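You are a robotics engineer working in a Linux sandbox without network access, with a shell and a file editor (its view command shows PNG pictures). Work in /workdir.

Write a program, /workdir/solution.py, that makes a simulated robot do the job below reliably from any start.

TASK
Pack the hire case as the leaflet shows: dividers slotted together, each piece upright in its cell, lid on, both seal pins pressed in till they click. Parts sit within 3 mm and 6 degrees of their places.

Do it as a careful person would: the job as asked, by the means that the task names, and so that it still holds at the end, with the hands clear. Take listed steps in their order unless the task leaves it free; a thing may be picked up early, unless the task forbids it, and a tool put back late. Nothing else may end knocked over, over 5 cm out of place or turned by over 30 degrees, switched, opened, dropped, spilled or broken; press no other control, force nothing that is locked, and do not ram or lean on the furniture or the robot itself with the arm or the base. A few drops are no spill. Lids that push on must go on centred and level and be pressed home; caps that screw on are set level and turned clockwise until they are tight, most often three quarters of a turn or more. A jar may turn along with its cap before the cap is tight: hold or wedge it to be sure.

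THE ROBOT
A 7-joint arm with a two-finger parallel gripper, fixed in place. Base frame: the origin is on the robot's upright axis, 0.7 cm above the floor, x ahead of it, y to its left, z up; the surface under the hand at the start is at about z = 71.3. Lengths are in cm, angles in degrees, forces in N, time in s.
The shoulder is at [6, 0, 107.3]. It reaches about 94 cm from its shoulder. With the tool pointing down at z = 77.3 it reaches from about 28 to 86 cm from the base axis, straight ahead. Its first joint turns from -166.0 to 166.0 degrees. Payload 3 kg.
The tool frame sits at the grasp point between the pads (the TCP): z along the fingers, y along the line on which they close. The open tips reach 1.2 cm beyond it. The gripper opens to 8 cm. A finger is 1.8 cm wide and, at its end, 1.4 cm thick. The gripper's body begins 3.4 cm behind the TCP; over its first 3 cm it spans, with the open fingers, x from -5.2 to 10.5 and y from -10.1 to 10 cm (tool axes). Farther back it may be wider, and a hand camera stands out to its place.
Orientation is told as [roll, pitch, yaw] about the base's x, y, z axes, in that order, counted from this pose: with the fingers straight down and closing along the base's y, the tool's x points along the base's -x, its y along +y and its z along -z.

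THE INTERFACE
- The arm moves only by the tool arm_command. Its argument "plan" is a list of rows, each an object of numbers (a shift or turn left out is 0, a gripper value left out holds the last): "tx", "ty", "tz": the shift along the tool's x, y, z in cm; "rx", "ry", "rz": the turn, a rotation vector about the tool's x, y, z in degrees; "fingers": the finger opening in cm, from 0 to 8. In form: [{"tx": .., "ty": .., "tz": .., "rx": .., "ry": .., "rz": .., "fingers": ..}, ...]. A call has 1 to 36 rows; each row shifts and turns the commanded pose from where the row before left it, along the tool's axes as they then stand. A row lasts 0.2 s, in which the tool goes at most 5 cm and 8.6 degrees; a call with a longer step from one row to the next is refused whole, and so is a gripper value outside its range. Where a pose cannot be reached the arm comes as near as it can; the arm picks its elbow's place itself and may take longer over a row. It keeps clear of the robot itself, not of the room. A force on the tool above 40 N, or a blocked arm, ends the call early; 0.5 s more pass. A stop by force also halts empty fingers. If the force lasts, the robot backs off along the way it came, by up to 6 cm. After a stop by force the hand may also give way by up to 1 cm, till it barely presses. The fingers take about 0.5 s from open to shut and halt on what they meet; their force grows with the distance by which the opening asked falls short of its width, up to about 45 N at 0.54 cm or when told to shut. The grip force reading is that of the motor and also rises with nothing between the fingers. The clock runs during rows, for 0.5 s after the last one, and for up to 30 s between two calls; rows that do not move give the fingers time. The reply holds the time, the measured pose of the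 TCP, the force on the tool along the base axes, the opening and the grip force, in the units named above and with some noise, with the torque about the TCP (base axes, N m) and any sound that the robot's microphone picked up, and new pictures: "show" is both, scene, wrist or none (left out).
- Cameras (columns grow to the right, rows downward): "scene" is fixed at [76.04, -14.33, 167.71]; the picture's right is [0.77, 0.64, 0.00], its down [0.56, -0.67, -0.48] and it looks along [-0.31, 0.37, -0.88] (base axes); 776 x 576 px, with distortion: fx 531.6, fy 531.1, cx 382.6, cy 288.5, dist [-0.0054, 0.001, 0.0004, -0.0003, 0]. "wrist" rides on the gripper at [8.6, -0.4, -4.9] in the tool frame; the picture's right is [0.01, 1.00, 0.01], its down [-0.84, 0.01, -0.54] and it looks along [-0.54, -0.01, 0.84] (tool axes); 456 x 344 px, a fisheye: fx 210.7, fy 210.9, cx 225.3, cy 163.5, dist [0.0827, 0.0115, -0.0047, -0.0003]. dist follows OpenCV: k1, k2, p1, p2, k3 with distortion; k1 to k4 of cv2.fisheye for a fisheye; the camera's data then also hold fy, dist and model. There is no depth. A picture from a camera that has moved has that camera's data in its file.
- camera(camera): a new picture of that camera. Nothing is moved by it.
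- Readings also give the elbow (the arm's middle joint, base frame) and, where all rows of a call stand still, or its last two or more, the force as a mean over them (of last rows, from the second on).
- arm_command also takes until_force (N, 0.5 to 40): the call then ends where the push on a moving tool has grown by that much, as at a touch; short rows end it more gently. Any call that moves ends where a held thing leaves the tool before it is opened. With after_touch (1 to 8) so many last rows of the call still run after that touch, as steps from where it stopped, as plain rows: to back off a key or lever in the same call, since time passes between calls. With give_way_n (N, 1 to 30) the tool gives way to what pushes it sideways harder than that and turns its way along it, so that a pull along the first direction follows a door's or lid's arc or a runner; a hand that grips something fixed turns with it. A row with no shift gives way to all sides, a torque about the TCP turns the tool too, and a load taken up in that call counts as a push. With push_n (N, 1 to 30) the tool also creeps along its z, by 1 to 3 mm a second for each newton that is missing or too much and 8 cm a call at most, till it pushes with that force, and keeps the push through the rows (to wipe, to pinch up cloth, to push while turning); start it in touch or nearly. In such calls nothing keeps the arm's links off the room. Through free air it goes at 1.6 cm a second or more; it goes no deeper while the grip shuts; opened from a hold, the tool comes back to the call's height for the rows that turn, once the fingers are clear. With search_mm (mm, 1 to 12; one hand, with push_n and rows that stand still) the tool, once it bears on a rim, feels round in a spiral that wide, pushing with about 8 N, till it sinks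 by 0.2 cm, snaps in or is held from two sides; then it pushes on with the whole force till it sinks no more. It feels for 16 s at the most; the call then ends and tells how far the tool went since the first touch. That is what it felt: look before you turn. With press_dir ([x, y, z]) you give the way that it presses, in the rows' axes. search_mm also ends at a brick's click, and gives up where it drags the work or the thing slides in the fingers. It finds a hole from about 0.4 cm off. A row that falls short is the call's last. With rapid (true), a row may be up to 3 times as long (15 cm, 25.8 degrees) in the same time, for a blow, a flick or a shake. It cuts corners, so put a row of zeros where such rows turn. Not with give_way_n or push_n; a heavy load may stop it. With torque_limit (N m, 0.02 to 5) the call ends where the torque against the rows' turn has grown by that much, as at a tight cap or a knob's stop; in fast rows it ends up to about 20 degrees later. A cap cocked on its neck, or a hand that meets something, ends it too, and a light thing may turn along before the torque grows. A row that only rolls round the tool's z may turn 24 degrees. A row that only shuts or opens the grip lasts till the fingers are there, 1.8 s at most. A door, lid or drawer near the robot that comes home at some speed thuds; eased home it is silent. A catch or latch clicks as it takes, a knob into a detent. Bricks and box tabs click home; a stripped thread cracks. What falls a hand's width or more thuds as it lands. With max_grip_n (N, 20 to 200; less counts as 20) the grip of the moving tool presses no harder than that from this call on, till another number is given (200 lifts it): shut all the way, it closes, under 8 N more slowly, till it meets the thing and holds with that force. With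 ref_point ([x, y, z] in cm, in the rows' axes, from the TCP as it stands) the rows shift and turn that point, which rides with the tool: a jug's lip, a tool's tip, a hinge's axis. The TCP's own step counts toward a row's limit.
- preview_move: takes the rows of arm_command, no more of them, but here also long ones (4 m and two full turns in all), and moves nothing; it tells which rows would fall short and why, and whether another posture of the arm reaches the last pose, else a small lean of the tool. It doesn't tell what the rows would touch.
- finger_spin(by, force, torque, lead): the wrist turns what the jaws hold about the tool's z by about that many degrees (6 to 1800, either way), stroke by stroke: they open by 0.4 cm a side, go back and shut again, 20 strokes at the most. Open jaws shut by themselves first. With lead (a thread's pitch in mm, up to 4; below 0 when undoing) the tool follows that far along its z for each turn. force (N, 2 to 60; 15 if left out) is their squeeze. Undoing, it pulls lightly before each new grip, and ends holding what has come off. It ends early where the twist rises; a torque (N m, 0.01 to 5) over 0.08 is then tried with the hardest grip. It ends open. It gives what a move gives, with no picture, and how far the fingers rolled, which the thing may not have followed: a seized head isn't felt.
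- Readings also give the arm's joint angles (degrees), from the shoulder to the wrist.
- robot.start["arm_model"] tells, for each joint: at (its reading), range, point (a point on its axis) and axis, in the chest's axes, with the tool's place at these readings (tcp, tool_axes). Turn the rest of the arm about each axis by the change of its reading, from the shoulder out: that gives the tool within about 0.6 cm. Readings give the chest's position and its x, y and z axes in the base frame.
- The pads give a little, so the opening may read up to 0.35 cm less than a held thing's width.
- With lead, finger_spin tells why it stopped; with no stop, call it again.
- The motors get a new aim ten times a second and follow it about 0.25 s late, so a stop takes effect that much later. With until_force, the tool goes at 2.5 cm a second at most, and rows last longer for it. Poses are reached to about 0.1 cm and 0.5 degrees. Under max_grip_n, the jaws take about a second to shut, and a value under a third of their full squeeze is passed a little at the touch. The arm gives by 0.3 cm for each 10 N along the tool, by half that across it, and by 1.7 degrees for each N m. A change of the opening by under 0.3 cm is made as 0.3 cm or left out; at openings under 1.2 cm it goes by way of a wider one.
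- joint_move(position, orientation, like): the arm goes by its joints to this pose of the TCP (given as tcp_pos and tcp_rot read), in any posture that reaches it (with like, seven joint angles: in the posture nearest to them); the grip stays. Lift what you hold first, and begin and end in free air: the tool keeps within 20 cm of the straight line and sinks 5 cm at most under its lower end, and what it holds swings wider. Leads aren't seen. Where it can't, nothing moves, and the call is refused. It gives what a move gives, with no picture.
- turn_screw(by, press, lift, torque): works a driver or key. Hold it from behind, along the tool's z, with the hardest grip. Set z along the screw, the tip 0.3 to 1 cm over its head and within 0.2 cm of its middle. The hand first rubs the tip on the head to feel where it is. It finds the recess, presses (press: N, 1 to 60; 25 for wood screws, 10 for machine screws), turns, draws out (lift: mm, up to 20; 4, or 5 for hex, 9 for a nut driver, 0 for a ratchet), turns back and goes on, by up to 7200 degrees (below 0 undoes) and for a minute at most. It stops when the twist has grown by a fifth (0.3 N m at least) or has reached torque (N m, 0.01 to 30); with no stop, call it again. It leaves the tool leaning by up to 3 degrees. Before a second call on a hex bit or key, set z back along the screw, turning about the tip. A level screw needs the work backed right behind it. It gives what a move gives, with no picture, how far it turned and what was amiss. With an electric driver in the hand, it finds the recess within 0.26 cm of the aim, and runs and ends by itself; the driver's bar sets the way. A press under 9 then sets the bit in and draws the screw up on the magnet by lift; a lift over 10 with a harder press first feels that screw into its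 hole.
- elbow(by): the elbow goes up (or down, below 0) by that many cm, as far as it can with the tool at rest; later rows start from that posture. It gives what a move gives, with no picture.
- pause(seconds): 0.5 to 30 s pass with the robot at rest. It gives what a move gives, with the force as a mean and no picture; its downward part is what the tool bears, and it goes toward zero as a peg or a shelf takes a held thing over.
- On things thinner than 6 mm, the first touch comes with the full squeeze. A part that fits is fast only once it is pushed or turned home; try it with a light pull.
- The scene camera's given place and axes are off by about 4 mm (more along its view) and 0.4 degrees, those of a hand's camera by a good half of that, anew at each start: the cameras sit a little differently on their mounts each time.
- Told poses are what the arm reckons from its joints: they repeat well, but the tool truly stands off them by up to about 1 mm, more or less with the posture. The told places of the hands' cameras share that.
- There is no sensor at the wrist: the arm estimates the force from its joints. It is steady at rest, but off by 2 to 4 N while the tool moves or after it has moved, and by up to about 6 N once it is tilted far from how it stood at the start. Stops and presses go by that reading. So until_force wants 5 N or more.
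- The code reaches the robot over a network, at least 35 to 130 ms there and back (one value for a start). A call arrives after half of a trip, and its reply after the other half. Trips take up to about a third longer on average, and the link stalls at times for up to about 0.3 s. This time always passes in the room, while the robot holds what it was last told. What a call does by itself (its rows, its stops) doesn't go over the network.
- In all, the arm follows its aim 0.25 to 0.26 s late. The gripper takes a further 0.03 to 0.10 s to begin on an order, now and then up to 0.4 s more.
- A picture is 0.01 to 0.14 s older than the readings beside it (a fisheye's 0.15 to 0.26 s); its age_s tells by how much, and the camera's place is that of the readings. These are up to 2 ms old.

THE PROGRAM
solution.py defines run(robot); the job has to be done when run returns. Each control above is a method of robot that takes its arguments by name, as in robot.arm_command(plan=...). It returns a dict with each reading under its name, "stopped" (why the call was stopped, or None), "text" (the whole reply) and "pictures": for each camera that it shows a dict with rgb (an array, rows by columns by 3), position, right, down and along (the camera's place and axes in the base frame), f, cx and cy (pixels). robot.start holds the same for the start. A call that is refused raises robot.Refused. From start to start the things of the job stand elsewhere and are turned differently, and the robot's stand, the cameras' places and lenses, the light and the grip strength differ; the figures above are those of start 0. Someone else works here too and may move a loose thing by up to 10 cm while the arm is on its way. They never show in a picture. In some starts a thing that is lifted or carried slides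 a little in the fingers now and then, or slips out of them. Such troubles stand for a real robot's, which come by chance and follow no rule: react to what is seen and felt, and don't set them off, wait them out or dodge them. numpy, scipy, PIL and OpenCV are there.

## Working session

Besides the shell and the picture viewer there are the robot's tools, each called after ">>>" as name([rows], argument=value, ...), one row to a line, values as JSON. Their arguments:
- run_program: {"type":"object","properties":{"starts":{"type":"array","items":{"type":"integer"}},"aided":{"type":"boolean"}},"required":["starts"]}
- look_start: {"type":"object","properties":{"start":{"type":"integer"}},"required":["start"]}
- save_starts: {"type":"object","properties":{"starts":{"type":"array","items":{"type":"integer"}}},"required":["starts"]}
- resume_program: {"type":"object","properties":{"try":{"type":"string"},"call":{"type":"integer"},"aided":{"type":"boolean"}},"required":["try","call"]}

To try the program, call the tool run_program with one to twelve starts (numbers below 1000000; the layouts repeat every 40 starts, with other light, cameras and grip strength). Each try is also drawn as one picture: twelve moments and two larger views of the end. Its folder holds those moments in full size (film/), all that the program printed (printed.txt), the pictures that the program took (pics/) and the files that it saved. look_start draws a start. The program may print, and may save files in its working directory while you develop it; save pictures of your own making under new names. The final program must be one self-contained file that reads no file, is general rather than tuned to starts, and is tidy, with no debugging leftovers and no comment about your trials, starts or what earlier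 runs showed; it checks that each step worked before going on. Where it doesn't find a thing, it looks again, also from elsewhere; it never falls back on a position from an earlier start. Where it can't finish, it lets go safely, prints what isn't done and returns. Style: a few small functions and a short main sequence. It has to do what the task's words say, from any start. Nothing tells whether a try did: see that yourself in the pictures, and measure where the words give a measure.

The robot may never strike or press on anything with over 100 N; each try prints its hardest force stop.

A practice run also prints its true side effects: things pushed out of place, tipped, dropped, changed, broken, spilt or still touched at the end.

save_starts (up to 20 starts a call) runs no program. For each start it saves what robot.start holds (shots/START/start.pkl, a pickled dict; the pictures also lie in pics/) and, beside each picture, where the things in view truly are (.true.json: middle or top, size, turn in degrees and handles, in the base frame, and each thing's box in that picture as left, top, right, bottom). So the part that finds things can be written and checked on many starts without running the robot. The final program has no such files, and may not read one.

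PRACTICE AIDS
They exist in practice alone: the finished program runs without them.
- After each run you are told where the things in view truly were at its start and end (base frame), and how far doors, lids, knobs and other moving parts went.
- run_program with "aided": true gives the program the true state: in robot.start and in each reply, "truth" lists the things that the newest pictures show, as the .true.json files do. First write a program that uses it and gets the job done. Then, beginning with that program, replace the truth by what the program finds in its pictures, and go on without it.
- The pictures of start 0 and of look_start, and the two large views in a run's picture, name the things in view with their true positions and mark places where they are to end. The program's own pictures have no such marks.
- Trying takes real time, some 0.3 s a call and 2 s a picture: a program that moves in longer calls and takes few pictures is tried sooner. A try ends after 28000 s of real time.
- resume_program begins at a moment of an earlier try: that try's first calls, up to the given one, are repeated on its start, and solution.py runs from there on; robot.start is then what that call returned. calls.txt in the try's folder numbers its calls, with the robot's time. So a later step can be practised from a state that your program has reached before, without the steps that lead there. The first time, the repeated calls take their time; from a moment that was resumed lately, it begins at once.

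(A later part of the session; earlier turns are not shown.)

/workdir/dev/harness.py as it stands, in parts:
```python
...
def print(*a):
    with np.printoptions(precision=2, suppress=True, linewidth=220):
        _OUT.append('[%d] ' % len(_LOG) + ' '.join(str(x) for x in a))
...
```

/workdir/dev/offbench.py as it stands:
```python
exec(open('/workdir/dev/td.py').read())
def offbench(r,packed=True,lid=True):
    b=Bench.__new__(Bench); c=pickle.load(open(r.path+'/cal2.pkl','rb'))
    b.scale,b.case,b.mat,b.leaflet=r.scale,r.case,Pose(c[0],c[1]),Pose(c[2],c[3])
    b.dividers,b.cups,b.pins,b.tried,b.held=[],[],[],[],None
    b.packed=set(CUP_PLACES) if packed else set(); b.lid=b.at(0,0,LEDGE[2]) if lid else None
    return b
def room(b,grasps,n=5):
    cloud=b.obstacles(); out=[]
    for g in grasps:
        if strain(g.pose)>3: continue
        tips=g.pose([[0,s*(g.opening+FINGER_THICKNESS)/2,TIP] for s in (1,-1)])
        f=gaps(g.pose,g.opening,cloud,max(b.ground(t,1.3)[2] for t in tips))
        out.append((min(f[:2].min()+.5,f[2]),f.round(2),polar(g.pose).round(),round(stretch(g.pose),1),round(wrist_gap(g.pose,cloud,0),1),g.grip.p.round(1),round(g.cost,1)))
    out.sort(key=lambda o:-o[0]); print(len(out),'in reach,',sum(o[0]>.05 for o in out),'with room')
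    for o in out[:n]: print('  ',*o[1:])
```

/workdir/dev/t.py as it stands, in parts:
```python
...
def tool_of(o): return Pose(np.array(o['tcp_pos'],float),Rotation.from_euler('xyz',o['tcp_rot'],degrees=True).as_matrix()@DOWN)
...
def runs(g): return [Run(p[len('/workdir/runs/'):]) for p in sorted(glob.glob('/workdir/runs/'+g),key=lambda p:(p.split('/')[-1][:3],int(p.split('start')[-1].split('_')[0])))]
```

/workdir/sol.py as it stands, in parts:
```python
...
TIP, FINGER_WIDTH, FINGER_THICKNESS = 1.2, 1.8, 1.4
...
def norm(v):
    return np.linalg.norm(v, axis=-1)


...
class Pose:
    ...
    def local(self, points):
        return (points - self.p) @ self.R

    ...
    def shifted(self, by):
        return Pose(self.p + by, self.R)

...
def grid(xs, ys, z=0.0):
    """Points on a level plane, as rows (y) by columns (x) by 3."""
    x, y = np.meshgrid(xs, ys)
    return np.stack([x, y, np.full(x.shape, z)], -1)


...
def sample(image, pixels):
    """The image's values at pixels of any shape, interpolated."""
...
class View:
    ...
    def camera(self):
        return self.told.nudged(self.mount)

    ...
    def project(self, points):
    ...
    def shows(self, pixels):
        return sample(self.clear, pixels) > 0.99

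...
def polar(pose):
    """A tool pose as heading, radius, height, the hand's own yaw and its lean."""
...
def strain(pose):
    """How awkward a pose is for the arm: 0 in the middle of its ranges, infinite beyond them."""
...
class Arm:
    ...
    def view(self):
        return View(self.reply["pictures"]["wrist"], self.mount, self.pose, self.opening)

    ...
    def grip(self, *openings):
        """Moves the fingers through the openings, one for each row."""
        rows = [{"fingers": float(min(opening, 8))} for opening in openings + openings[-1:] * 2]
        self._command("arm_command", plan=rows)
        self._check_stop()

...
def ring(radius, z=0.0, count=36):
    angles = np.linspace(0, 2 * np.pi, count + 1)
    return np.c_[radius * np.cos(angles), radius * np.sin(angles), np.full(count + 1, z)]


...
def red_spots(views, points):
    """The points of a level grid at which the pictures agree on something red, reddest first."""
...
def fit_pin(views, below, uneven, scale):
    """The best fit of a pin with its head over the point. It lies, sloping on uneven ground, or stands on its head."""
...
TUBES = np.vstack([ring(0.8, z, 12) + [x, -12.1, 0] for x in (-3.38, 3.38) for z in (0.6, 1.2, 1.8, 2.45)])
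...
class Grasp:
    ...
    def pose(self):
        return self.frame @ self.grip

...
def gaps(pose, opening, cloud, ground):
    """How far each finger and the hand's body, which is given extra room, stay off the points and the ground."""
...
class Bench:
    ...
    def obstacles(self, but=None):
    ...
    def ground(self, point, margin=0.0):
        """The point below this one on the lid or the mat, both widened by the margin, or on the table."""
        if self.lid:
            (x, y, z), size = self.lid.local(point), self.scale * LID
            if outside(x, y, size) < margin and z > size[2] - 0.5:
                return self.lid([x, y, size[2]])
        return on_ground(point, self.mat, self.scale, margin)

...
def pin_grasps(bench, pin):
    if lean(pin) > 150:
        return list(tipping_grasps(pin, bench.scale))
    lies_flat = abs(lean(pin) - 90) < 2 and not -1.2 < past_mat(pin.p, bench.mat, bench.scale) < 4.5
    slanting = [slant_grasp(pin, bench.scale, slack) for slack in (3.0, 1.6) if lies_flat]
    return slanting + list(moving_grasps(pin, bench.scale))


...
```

```bash
cd /workdir; cat > /tmp/q11.py <<'E'
exec(open('/workdir/dev/offbench.py').read())
ims=[]
for name,i in (('066_start166',535),('041_start86',472),('062_start156',446),('041_start96',518)):
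    r=Run(name); b=offbench(r)
    ids=[j for j in r.idx if j<i and 'examine_pin' in r.L[j][3]][-2:]; views=[r.view(j) for j in ids]
    t=tool_of(r.L[i+1][2]); head=b.ground(t.p)+Z
    spots=red_spots(views,head+grid(*[np.arange(-4,4,.2)]*2)); head=min(spots,key=lambda s:norm(s-head))
    pin=fit_pin(views,b.ground(head),False,b.scale).pose; b.pins=[pin]
    cloud=b.obstacles(); other=b.mat(b.scale*TUBES); out=[]
    for g in pin_grasps(b,pin):
        if strain(g.pose)>5: continue
        tips=g.pose([[0,s*(g.opening+FINGER_THICKNESS)/2,TIP] for s in (1,-1)])
        f=gaps(g.pose,g.opening,cloud,max(b.ground(t,1.3)[2] for t in tips))
        if f[2]<=.05 or f[:2].min()<-.5: continue
        way=min(gaps(g.pose.shifted(z*Z),g.opening,other,0)[:2].min() for z in (0,.6,1.2,1.8))
        shut=gaps(g.pose,g.width-.2,other,0)[:2].min()
        c=g.cost+strain(g.pose)+3*np.sum(np.maximum(1-f/.6,0)**2)
        out.append((round(c,1),f.round(2).tolist(),'way %.2f shut %.2f'%(way,shut),polar(g.pose)[3:].round().tolist(),'w %.1f'%g.width,g.slack,g.grip.p.round(1).tolist(),min(way,shut)))
    out.sort(key=lambda o:o[0]); print(name,b.mat.local(pin.p).round(1),len(out))
    for o in out[:4]: print('   ',*o[:-1])
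    print('   clear:')
    for o in [o for o in out if o[-1]>0.1][:3]: print('   ',*o[:-1])
    for v in views:
        im=cv2.resize(v.data['rgb'][...,::-1],None,fx=4,fy=4,interpolation=cv2.INTER_CUBIC)
        for q in v.project(other[b.mat.local(other)[:,2]>2.2]): cv2.circle(im,tuple(np.int32(q*4+1.5)),2,(255,0,0),-1)
        q=np.int32(v.project(pin.p)*4); ims.append(cv2.getRectSubPix(im,(400,400),tuple(map(float,q))))
cv2.imwrite('/tmp/a.png',np.vstack([np.hstack(ims[::2]),np.hstack(ims[1::2])]))
E
rm -f /tmp/a.png; python3 /tmp/q11.py
```

```text
066_start166 [ -6.7 -11.3   1. ] 89
    10.1 [-0.22, 0.8, 0.6] way -0.23 shut -0.22 [-1.0, -0.0, -4.0] w 2.5 1.6 [0.5, -0.0, 0.6]
    10.5 [-0.22, 0.4, 0.6] way -0.23 shut -0.22 [-1.0, -0.0, -4.0] w 2.5 0.8 [0.5, -0.0, 0.6]
    10.6 [0.8, 0.01, 0.37] way -0.05 shut 0.01 [104.0, -43.0, -11.0] w 4.1 1.6 [0.7, -0.2, -0.2]
    10.7 [-0.2, 0.8, 0.98] way -0.21 shut -0.20 [-1.0, -0.0, -8.0] w 2.5 1.6 [0.6, -0.0, 0.6]
   clear:
041_start86 [ -6.6 -11.3   1. ] 69
    10.2 [-0.22, 0.8, 0.55] way -0.23 shut -0.22 [-1.0, -0.0, -4.0] w 2.5 1.6 [0.5, -0.0, 0.6]
    10.5 [-0.22, 0.4, 0.55] way -0.23 shut -0.22 [-1.0, -0.0, -4.0] w 2.5 0.8 [0.5, -0.0, 0.6]
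    10.7 [-0.2, 0.8, 0.92] way -0.21 shut -0.20 [-1.0, -0.0, -8.0] w 2.5 1.6 [0.6, -0.0, 0.6]
    11.0 [-0.2, 0.4, 0.92] way -0.21 shut -0.20 [-1.0, -0.0, -8.0] w 2.5 0.8 [0.6, -0.0, 0.6]
   clear:
062_start156 [-0.2 -9.9  1. ] 112
    8.6 [0.61, 0.46, 0.39] way 0.46 shut 0.76 [15.0, 6.0, -23.0] w 0.8 1.6 [1.1, 0.0, -1.3]
    8.7 [0.41, 0.25, 0.25] way 0.25 shut 0.62 [15.0, 6.0, -23.0] w 0.8 1.6 [0.7, 0.0, -1.3]
    8.8 [0.6, 0.55, 0.16] way 0.55 shut 0.83 [15.0, 5.0, -19.0] w 0.8 1.6 [1.1, 0.0, -1.3]
    9.9 [0.46, 0.61, 0.39] way 0.46 shut 0.76 [195.0, 6.0, -23.0] w 0.8 1.6 [1.1, 0.0, -1.3]
   clear:
    8.6 [0.61, 0.46, 0.39] way 0.46 shut 0.76 [15.0, 6.0, -23.0] w 0.8 1.6 [1.1, 0.0, -1.3]
    8.7 [0.41, 0.25, 0.25] way 0.25 shut 0.62 [15.0, 6.0, -23.0] w 0.8 1.6 [0.7, 0.0, -1.3]
    8.8 [0.6, 0.55, 0.16] way 0.55 shut 0.83 [15.0, 5.0, -19.0] w 0.8 1.6 [1.1, 0.0, -1.3]
041_start96 [-7.  -9.9  1. ] 198
    6.6 [0.7, 0.7, 0.59] way 0.79 shut 0.79 [5.0, 1.0, -16.0] w 3.6 1.6 [0.6, -0.3, 0.0]
    6.6 [0.3, 0.3, 0.44] way 1.33 shut 1.69 [-56.0, -10.0, -7.0] w 0.8 1.6 [0.6, 0.0, -1.3]
    6.6 [0.3, 0.3, 0.44] way 1.33 shut 1.69 [124.0, -10.0, -7.0] w 0.8 1.6 [0.6, 0.0, -1.3]
    6.8 [0.76, 0.76, 0.23] way 0.88 shut 0.88 [5.0, 1.0, -12.0] w 3.6 1.6 [0.6, -0.3, 0.0]
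   clear:
    6.6 [0.7, 0.7, 0.59] way 0.79 shut 0.79 [5.0, 1.0, -16.0] w 3.6 1.6 [0.6, -0.3, 0.0]
    6.6 [0.3, 0.3, 0.44] way 1.33 shut 1.69 [-56.0, -10.0, -7.0] w 0.8 1.6 [0.6, 0.0, -1.3]
    6.6 [0.3, 0.3, 0.44] way 1.33 shut 1.69 [124.0, -10.0, -7.0] w 0.8 1.6 [0.6, 0.0, -1.3]
```

View /tmp/a.png

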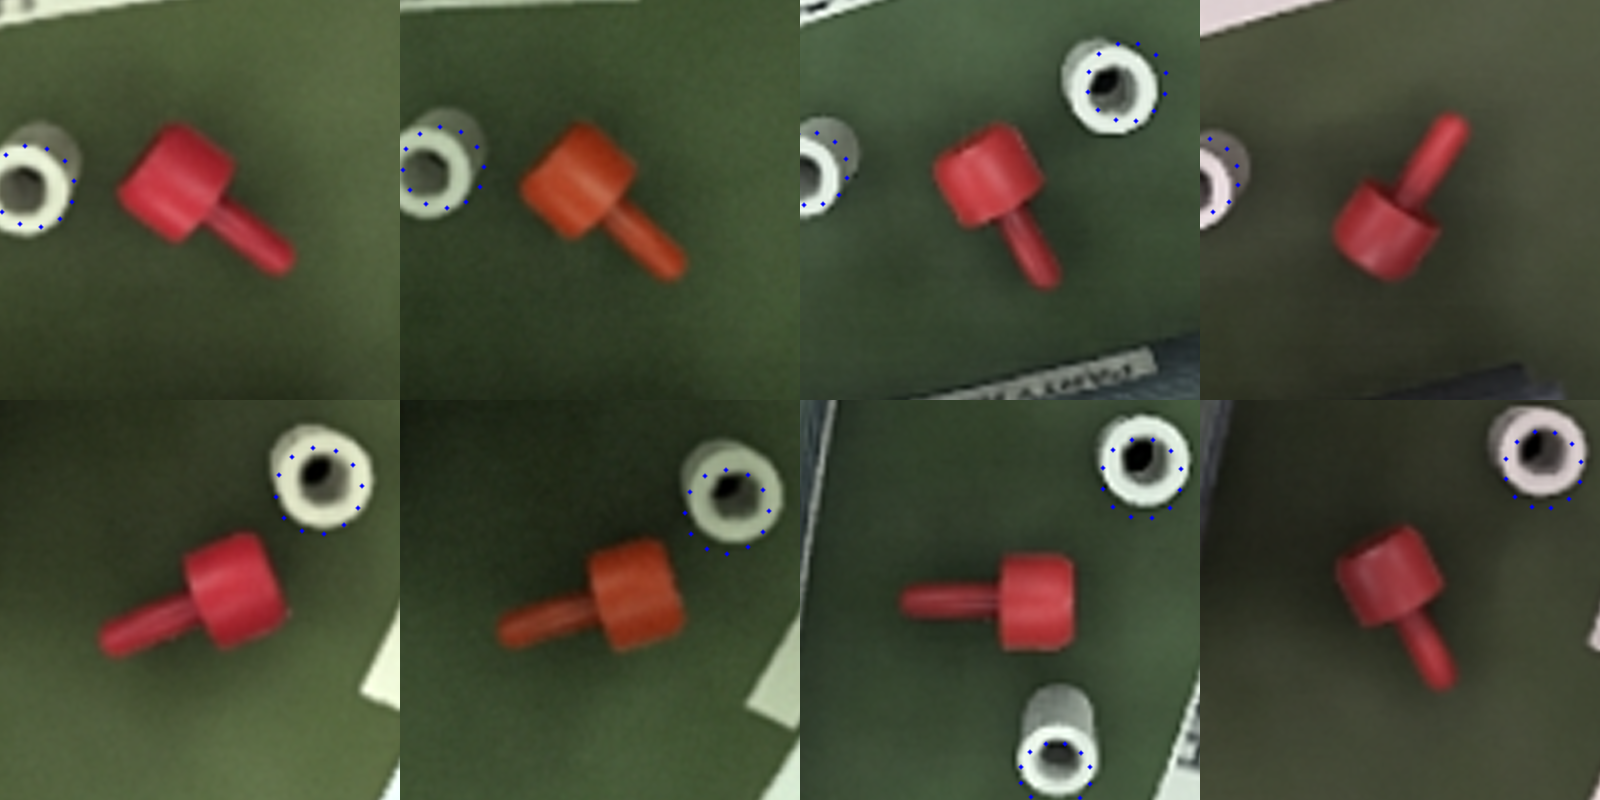

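```bash
cd /workdir; cat > /tmp/q12.py <<'E'
exec(open('/workdir/dev/offbench.py').read())
out=[]
for r in runs('070*')+runs('067*')+runs('066*'):
    if not hasattr(r,'scale'): continue
    b=offbench(r); res=[]
    for j in [j for j in r.idx if 'track_lid' in r.L[j][3] or 'seal_case' in r.L[j][3] and 'survey_pins' in r.L[j][3]][:8]:
        v=r.view(j)
        for x in (-3.38,3.38):
            c=b.scale*np.array([x,-12.1,2.45])
            if not v.shows(v.project(b.mat(c+ring(1.8,0,8)))).all() or norm(v.camera.p-b.mat(c))>32: continue
            S=grid(*[np.arange(-.9,.91,.05)]*2).reshape(-1,3)
            lum=v.colour.mean(2); f=lambda rad: sample(lum,v.project(b.mat(c+S[:,None]+b.scale*ring(rad,0,16)))).mean(1)
            sc=f(.66)-.5*f(.25)-.5*f(1.1); res.append(S[sc.argmax()][:2])
    if len(res)>2: out.append(np.median(res,0)); print(r.path[-3:],len(res),out[-1].round(2),end=' | ')
print('\nmean',np.mean(out,0).round(2),'sd',np.std(out,0).round(2))
for name,i in (('051_start131',529),('066_start171',454)):
    r=Run(name); b=offbench(r)
    for j in range(i,i+3):
        o=r.L[j][2]; t=tool_of(o); print(j,r.case.local(t.p).round(1),(r.case.R.T@t.R[:,2]).round(2),o['ft_force'],o['wrist_torque'],np.round(o['joint angles']),gaps(t,o['width'],b.obstacles(),b.mat.p[2]).round(1))
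E
python3 /tmp/q12.py
```

```text
183 11 [0.3 0.1] | 184 9 [0.4  0.15] | 185 7 [0.35 0.1 ] | 187 11 [0.3 0.1] | 188 9 [0.35 0.15] | 190 8 [0.4  0.05] | 191 9 [0.45 0.1 ] | 192 12 [0.15 0.05] | 193 11 [0.2  0.15] | 194 10 [0.25 0.15] | 164 6 [0.65 0.18] | 176 11 [0.5  0.15] | 177 12 [0.38 0.03] | 178 8 [0.28 0.08] | 179 6 [0.6 0.2] | 180 3 [0.45 0.1 ] | 181 11 [0.15 0.  ] | 182 11 [0.3 0.1] | 164 6 [0.6  0.15] | 165 12 [0.4  0.05] | 166 11 [0.2  0.05] | 167 9 [0.3  0.15] | 168 11 [0.3 0. ] | 169 9 [0.25 0.1 ] | 170 11 [0.45 0.05] | 171 7 [0.4  0.05] | 172 11 [0.2  0.05] | 173 9 [0.15 0.1 ] | 174 9 [0.3  0.05] | 175 9 [0.45 0.1 ] | 
mean [0.35 0.09] sd [0.13 0.05]
529 [ 33.9 -11.    9.7] [ 0.01 -0.76 -0.65] [-0.6, 1.2, 2.0] [-0.17, -0.45, 0.14] [ 55.  43. -25.  99.   3.  90. -19.] [9.  9.  8.7]
530 [ 34.  -11.1   3.7] [ 0.01 -0.76 -0.65] [1.6, 0.1, 1.9] [-0.02, -0.3, -0.02] [ 53.  50. -22.  97.   4.  85. -19.] [9.  8.9 7.8]
531 [ 34.  -11.    3.4] [ 0.01 -0.76 -0.65] [2.2, -0.2, 2.1] [0.07, -0.27, -0.14] [ 53.  50. -22.  97.   4.  85. -19.] [7.8 7.7 7.7]
454 [ 34.1 -11.    9.6] [ 0.   -0.76 -0.64] [0.7, 0.4, 0.3] [-0.26, 0.08, 0.3] [ 62.  46. -33.  98.   8.  90. -23.] [9.  9.  8.7]
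455 [ 34.  -11.1   3.6] [ 0.01 -0.76 -0.64] [1.1, -0.1, -0.6] [-0.26, 0.22, 0.3] [ 60.  52. -30.  96.  10.  86. -23.] [8.5 8.5 7.8]
456 [ 34.1 -11.    3.4] [ 0.01 -0.76 -0.64] [1.3, -0.8, -0.4] [-0.09, 0.11, 0.09] [ 59.  53. -30.  96.  10.  86. -23.] [7.6 7.6 7.9]
```

```bash
cd /workdir && cmp solution.py dev/final_072.py && echo same && wc -l solution.py src/*.py
```

```text
same
  2487 solution.py
   432 src/a_base.py
   159 src/a_fit.py
   119 src/b_case.py
   250 src/c_cups.py
   215 src/d_parts.py
   357 src/e_bench.py
    89 src/f_case.py
   318 src/g_dividers.py
   296 src/h_cups.py
    58 src/i_lid.py
   185 src/j_pins.py
    47 src/z_main.py
  5012 total
```

```bash
cd /workdir && cat src/j_pins.py && grep -n "TUBE" src/*.py && cat /tmp/q11.py
```

```text
# ---------------------------------------------------------------- step 5: the pins

TAB_TOP = LUG[2] + TAB_THICKNESS
PIN_SPOTS = ((-8, -17), (14, -17), (-30, -17), (-8, 10), (16, 8), (36, 6), (36, -17), (-30, 6))


def slant_grasp(pin, scale, slack=3.0):
    """The grasp of a lying pin with the hand leaning over its head, so that it can be stood on its tip."""
    return Grasp(pin, side_grip(0.6, 1.1, 0, 50), 2 * scale * HEAD_RADIUS, slack, 0, pin)


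def moving_grasps(pin, scale):
    """Grasps of a lying pin, at its head from all sides or across its shank, centred on what is between the pads."""
    points = pin(np.vstack(pin_solids(scale) + [ring(SHANK_RADIUS, z, 8) for z in np.arange(-2, 0, 0.3)]))
    holds = [(0.6, aside, 2) for aside in range(0, 360, 15)] + [(-1.3, aside, 4) for aside in (0, 180)]
    for (along, aside, penalty), pitch in product(holds, range(-24, 45, 4)):
        spot, yaw = pin([0, 0, along]), heading(pin.R[:, 2]) + aside
        x, y, _ = Pose(spot, turn(yaw * Z)).local(points).T
        low, high = np.percentile(y[np.abs(x) < FINGER_WIDTH / 2 + 0.2], [0, 100])
        middle = spot + (low + high) / 2 * towards(yaw + 90)
        pose = Pose(middle + min(0.5 + abs(pitch) / 150, 0.7) * Z, hand(yaw, pitch))
        cost = penalty + abs(wrap(aside, 90)) / 20 + abs(wrap(aside, 180)) / 60 + abs(pitch) / 20
        for slack, rise in ((1.6, 0), (0.8, 0), (1.6, 0.45)):
            yield Grasp(pin, pin.inverse() @ pose.shifted(rise * Z), high - low, slack, cost + 4 * rise, pin)


def tipping_grasps(pin, scale):
    """Grasps of a pin that stands on its head. Their frame lies flat once the pin is sure to fall on its side."""
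    tilted = Pose(0.45 * X, turn(-20 * Y))
    holds = [(side_grip(0.3, -0.1, 0, -45), HEAD_RADIUS, 2), (side_grip(0.2, -2.3, 180, 76), SHANK_RADIUS, 3)]
    for yaw, (grip, radius, cost) in product(range(0, 360, 15), holds):
        frame = pin.nudged([0, 0, 0, 0, 0, yaw]) @ tilted.inverse()
        yield Grasp(frame, tilted @ grip, 2 * scale * radius, 1.6, cost, pin)


def pin_grasps(bench, pin):
    if lean(pin) > 150:
        return list(tipping_grasps(pin, bench.scale))
    lies_flat = abs(lean(pin) - 90) < 2 and not -1.2 < past_mat(pin.p, bench.mat, bench.scale) < 4.5
    slanting = [slant_grasp(pin, bench.scale, slack) for slack in (3.0, 1.6) if lies_flat]
    return slanting + list(moving_grasps(pin, bench.scale))


def examine_pin(bench, head):
    """The pose of the pin whose head is near the point, from two close views, or None."""
    views = [bench.look_at(head, 18, yaw, 14) for yaw in (-20, 100)]
    spots = red_spots(views, head + grid(*[np.arange(-4, 4, 0.2)] * 2))
    if not len(spots):
        return None
    head = min(spots, key=lambda spot: norm(spot - head))
    fit = fit_pin(views, bench.ground(head), abs(past_mat(head, bench.mat, bench.scale)) < 3, bench.scale)
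    print("pin", bench.case.local(fit.pose.p), round(wrap(heading(fit.pose.R[:, 2]) - bench.case.yaw)), round(lean(fit.pose)), round(fit.support, 2))  #D
    return fit.pose if fit.support > 0.58 else None


def pin_hints(bench):
    """Red spots on the table, first where pins were last, and on top of the lid."""
    around = grid(*[np.arange(-17, 17, 0.25)] * 2)
    for spot in [pin.p for pin in bench.pins] + [bench.at(x, y, 1).p for x, y in PIN_SPOTS]:
        spots = red_spots([bench.look_at(spot, 26)], spot + around)
        x, y, z = bench.case.local(spots).T
        yield from spots[(outside(x, y, bench.scale * LUG) > 0.5) | (z > RIM[2])][:4]
    if bench.lid:
        top = bench.lid([0, 0, bench.scale * LID[2] + 1])
        spots = red_spots([bench.look_at(top, 26)], top + around)
        yield from spots[outside(*bench.lid.local(spots).T[:2], bench.scale * LID) < 0][:4]


def survey_pins(bench, count):
    """Looks round until it has found that many loose pins."""
    pins = []
    for head in pin_hints(bench):
        if all(norm(head - pin.p) > 2.5 for pin in pins) and (pin := examine_pin(bench, head)):
            pins.append(pin)
        if len(pins) == count:
            break
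    bench.pins = pins


def pick_pin(bench, grasp):
    """Closes on a pin after a look whether it is still there."""
    pin = grasp.thing
    view = bench.look_from(at_ease(grasp.pose.shifted(8 * Z)), fingers=grasp.opening)
    fit = refine([view], pin, pin_model(bench.scale), (0.3, 0.3) if lean(pin) > 150 else (0, 0.3, 0.3, 5), (5, 3, 2))
    print("  grasp", grasp.grip.p, polar(grasp.pose).round(), round(grasp.width, 1), grasp.slack, round(grasp.cost, 1), "relook", pin.local(fit.pose.p), round(fit.support, 2))  #D
    if fit.support < 0.4:
        raise Trouble("the pin has moved")
    bench.take(replace(grasp, frame=fit.pose @ pin.inverse() @ grasp.frame))
    bench.pins = [other for other in bench.pins if other is not pin]
    bench.draw_in(SHANK_LENGTH)


def secure_pins(bench):
    """Moves the pins that a jolt may roll off the mat's edge, and those that the packed case would shut off."""
    level = lying(bench.scale * Z, 0)
    for pin in list(bench.pins):
        if abs(past_mat(pin([0, 0, 0.5]), bench.mat, bench.scale)) < 0.7 or bench.case.local(pin.p)[1] > RIM[1]:
            if not bench.lid:
                survey_store(bench)
            with suppress(Trouble):
                pick_pin(bench, bench.choose(moving_grasps(pin, bench.scale), 0.6, -0.5))
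                bench.pins.append(bench.put_aside([slant_grasp(level, bench.scale), replace(bench.held, frame=level)]))
            bench.let_go()


def take_pin(bench, count):
    """Gets one of that many pins into the slanting hand, first laying it elsewhere where there is no room for that."""
    laid = None
    for _ in range(5):
        survey_pins(bench, count)
        pins = [pin for pin in bench.pins if laid and norm(pin.p - laid.p) < 3] or bench.pins
        if not pins:
            raise Trouble("no loose pin is to be seen")
        grasp = bench.choose([grasp for pin in pins for grasp in pin_grasps(bench, pin)], 0.6, -0.5)
        pick_pin(bench, grasp)
        if grasp.cost == 0:
            return bench.lift()
        laid = bench.put_aside([slant_grasp(lying(bench.scale * Z, 0), bench.scale)])
        bench.pins.insert(0, laid)
    raise Trouble("the pin doesn't stay where it is laid")


def track_lid(bench):
    """Updates the closed case's pose where its lid shows that it has moved."""
    place = bench.at(0, 0, LEDGE[2])
    views = [bench.look_at(bench.case([0, 0, 6]), distance, yaw) for distance, yaw in ((22, 90), (26, 0))]
    guesses = [place, find_lid(views, place.p, bench.scale).pose]
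    fit = best_fit(views, guesses, lid_model(bench.scale), LID_DOUBT, (5, 3, 2))
    print("  lid at", place.local(fit.pose.p), round(wrap(fit.pose.yaw - place.yaw, 180), 2), round(fit.support, 2))  #D
    if fit.support < 0.45:
        raise Trouble("the closed case isn't to be seen")
    shift, yaw = flat(place.local(fit.pose.p)), wrap(fit.pose.yaw - place.yaw, 180)
    if norm(shift) > 0.16 or abs(yaw) > 0.6:
        bench.case, bench.lid = bench.case.nudged([*shift, 0, 0, yaw]), fit.pose


def bring_pin(bench, side):
    """Stands a pin in the hole of a tab, with the hand leaning away from the case."""
    track_lid(bench)
    take_pin(bench, 2 if side < 0 else 1)
    seats = [(bench.at(side * HOLE_X, 0, TAB_TOP + 1, 90 - 90 * side + by), abs(by) / 30) for by in range(-60, 61, 15)]
    put = bench.choose([replace(bench.held, frame=seat, slack=0, cost=cost) for seat, cost in seats], 0.3)
    bench.go(put.pose.shifted(8 * Z))
    if not bench.seat(put.frame, 0.45):
        raise Trouble("the pin doesn't go into its hole")
    bench.release(2)


def straighten_pin(bench, pin, seat):
    """Takes a cocked pin by its head, eases it and brings the head over the hole."""
    grip = min((Pose(HEAD_HEIGHT * 0.8 * Z, hand(yaw)) for yaw in (0, 180)), key=lambda grip: strain(pin @ grip))
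    grasp = Grasp(pin, grip, 2 * bench.scale * HEAD_RADIUS, 2.0)
    bench.go(grasp.pose.shifted(5 * Z), fingers=grasp.opening)
    bench.take(grasp)
    bench.arm.feel(bench.arm.aim.shifted(flat(seat.p - pin.p) + 0.3 * Z), 12, 0.15)
    bench.arm.sink(1.0, 12, 0.15)
    print("  straightened", seat.local(bench.load().p), bench.arm.reply.get("heard"))  #D
    bench.release(grasp.slack)


def pin_is_in(bench, side):
    """Looks whether a pin stands in the tab, and presses it home."""
    for jammed in (False, True, True):
        seat = bench.at(side * HOLE_X, 0, TAB_TOP, 90 - 90 * side)
        views = [bench.look_along(seat.nudged([0, 0, 0, 0, 0, 180 - aside * side]), 16, 25)
                 for aside in (20, -50)[:1 + jammed]]
        guesses = [seat.shifted(z * Z) for z in (0, 0.7, 1.4)]
        fit = best_fit(views, guesses, head_model(bench.scale), (0.2, 0.2, 0.4), (5, 3, 2))
        print("  seen", seat.local(fit.pose.p), round(fit.support, 2))  #D
        if fit.support < 0.5:
            return False
        if jammed:
            straighten_pin(bench, fit.pose, seat)
        left, sound = bench.press(seat.shifted(bench.scale * HEAD_HEIGHT * Z), max(seat.local(fit.pose.p)[2], 0.8), 30)
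        if "snap" in sound or "click" in sound or left < 0.15:
            return left > -0.6
        track_lid(bench)
    raise Trouble("the pin doesn't click home")


def seal_case(bench):
    for side in (-1, 1):
        persist(bench, bring_pin, pin_is_in, side)
src/e_bench.py:10:TUBES = np.vstack([ring(0.8, z, 12) + [x, -12.1, 0] for x in (-3.38, 3.38) for z in (0.6, 1.2, 1.8, 2.45)])
src/e_bench.py:100:        parts += [self.mat(FENCE), self.mat(scale * TUBES)]
exec(open('/workdir/dev/offbench.py').read())
ims=[]
for name,i in (('066_start166',535),('041_start86',472),('062_start156',446),('041_start96',518)):
    r=Run(name); b=offbench(r)
    ids=[j for j in r.idx if j<i and 'examine_pin' in r.L[j][3]][-2:]; views=[r.view(j) for j in ids]
    t=tool_of(r.L[i+1][2]); head=b.ground(t.p)+Z
    spots=red_spots(views,head+grid(*[np.arange(-4,4,.2)]*2)); head=min(spots,key=lambda s:norm(s-head))
    pin=fit_pin(views,b.ground(head),False,b.scale).pose; b.pins=[pin]
    cloud=b.obstacles(); other=b.mat(b.scale*TUBES); out=[]
    for g in pin_grasps(b,pin):
        if strain(g.pose)>5: continue
        tips=g.pose([[0,s*(g.opening+FINGER_THICKNESS)/2,TIP] for s in (1,-1)])
        f=gaps(g.pose,g.opening,cloud,max(b.ground(t,1.3)[2] for t in tips))
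        if f[2]<=.05 or f[:2].min()<-.5: continue
        way=min(gaps(g.pose.shifted(z*Z),g.opening,other,0)[:2].min() for z in (0,.6,1.2,1.8))
        shut=gaps(g.pose,g.width-.2,other,0)[:2].min()
        c=g.cost+strain(g.pose)+3*np.sum(np.maximum(1-f/.6,0)**2)
        out.append((round(c,1),f.round(2).tolist(),'way %.2f shut %.2f'%(way,shut),polar(g.pose)[3:].round().tolist(),'w %.1f'%g.width,g.slack,g.grip.p.round(1).tolist(),min(way,shut)))
    out.sort(key=lambda o:o[0]); print(name,b.mat.local(pin.p).round(1),len(out))
    for o in out[:4]: print('   ',*o[:-1])
    print('   clear:')
    for o in [o for o in out if o[-1]>0.1][:3]: print('   ',*o[:-1])
    for v in views:
        im=cv2.resize(v.data['rgb'][...,::-1],None,fx=4,fy=4,interpolation=cv2.INTER_CUBIC)
        for q in v.project(other[b.mat.local(other)[:,2]>2.2]): cv2.circle(im,tuple(np.int32(q*4+1.5)),2,(255,0,0),-1)
        q=np.int32(v.project(pin.p)*4); ims.append(cv2.getRectSubPix(im,(400,400),tuple(map(float,q))))
cv2.imwrite('/tmp/a.png',np.vstack([np.hstack(ims[::2]),np.hstack(ims[1::2])]))
```

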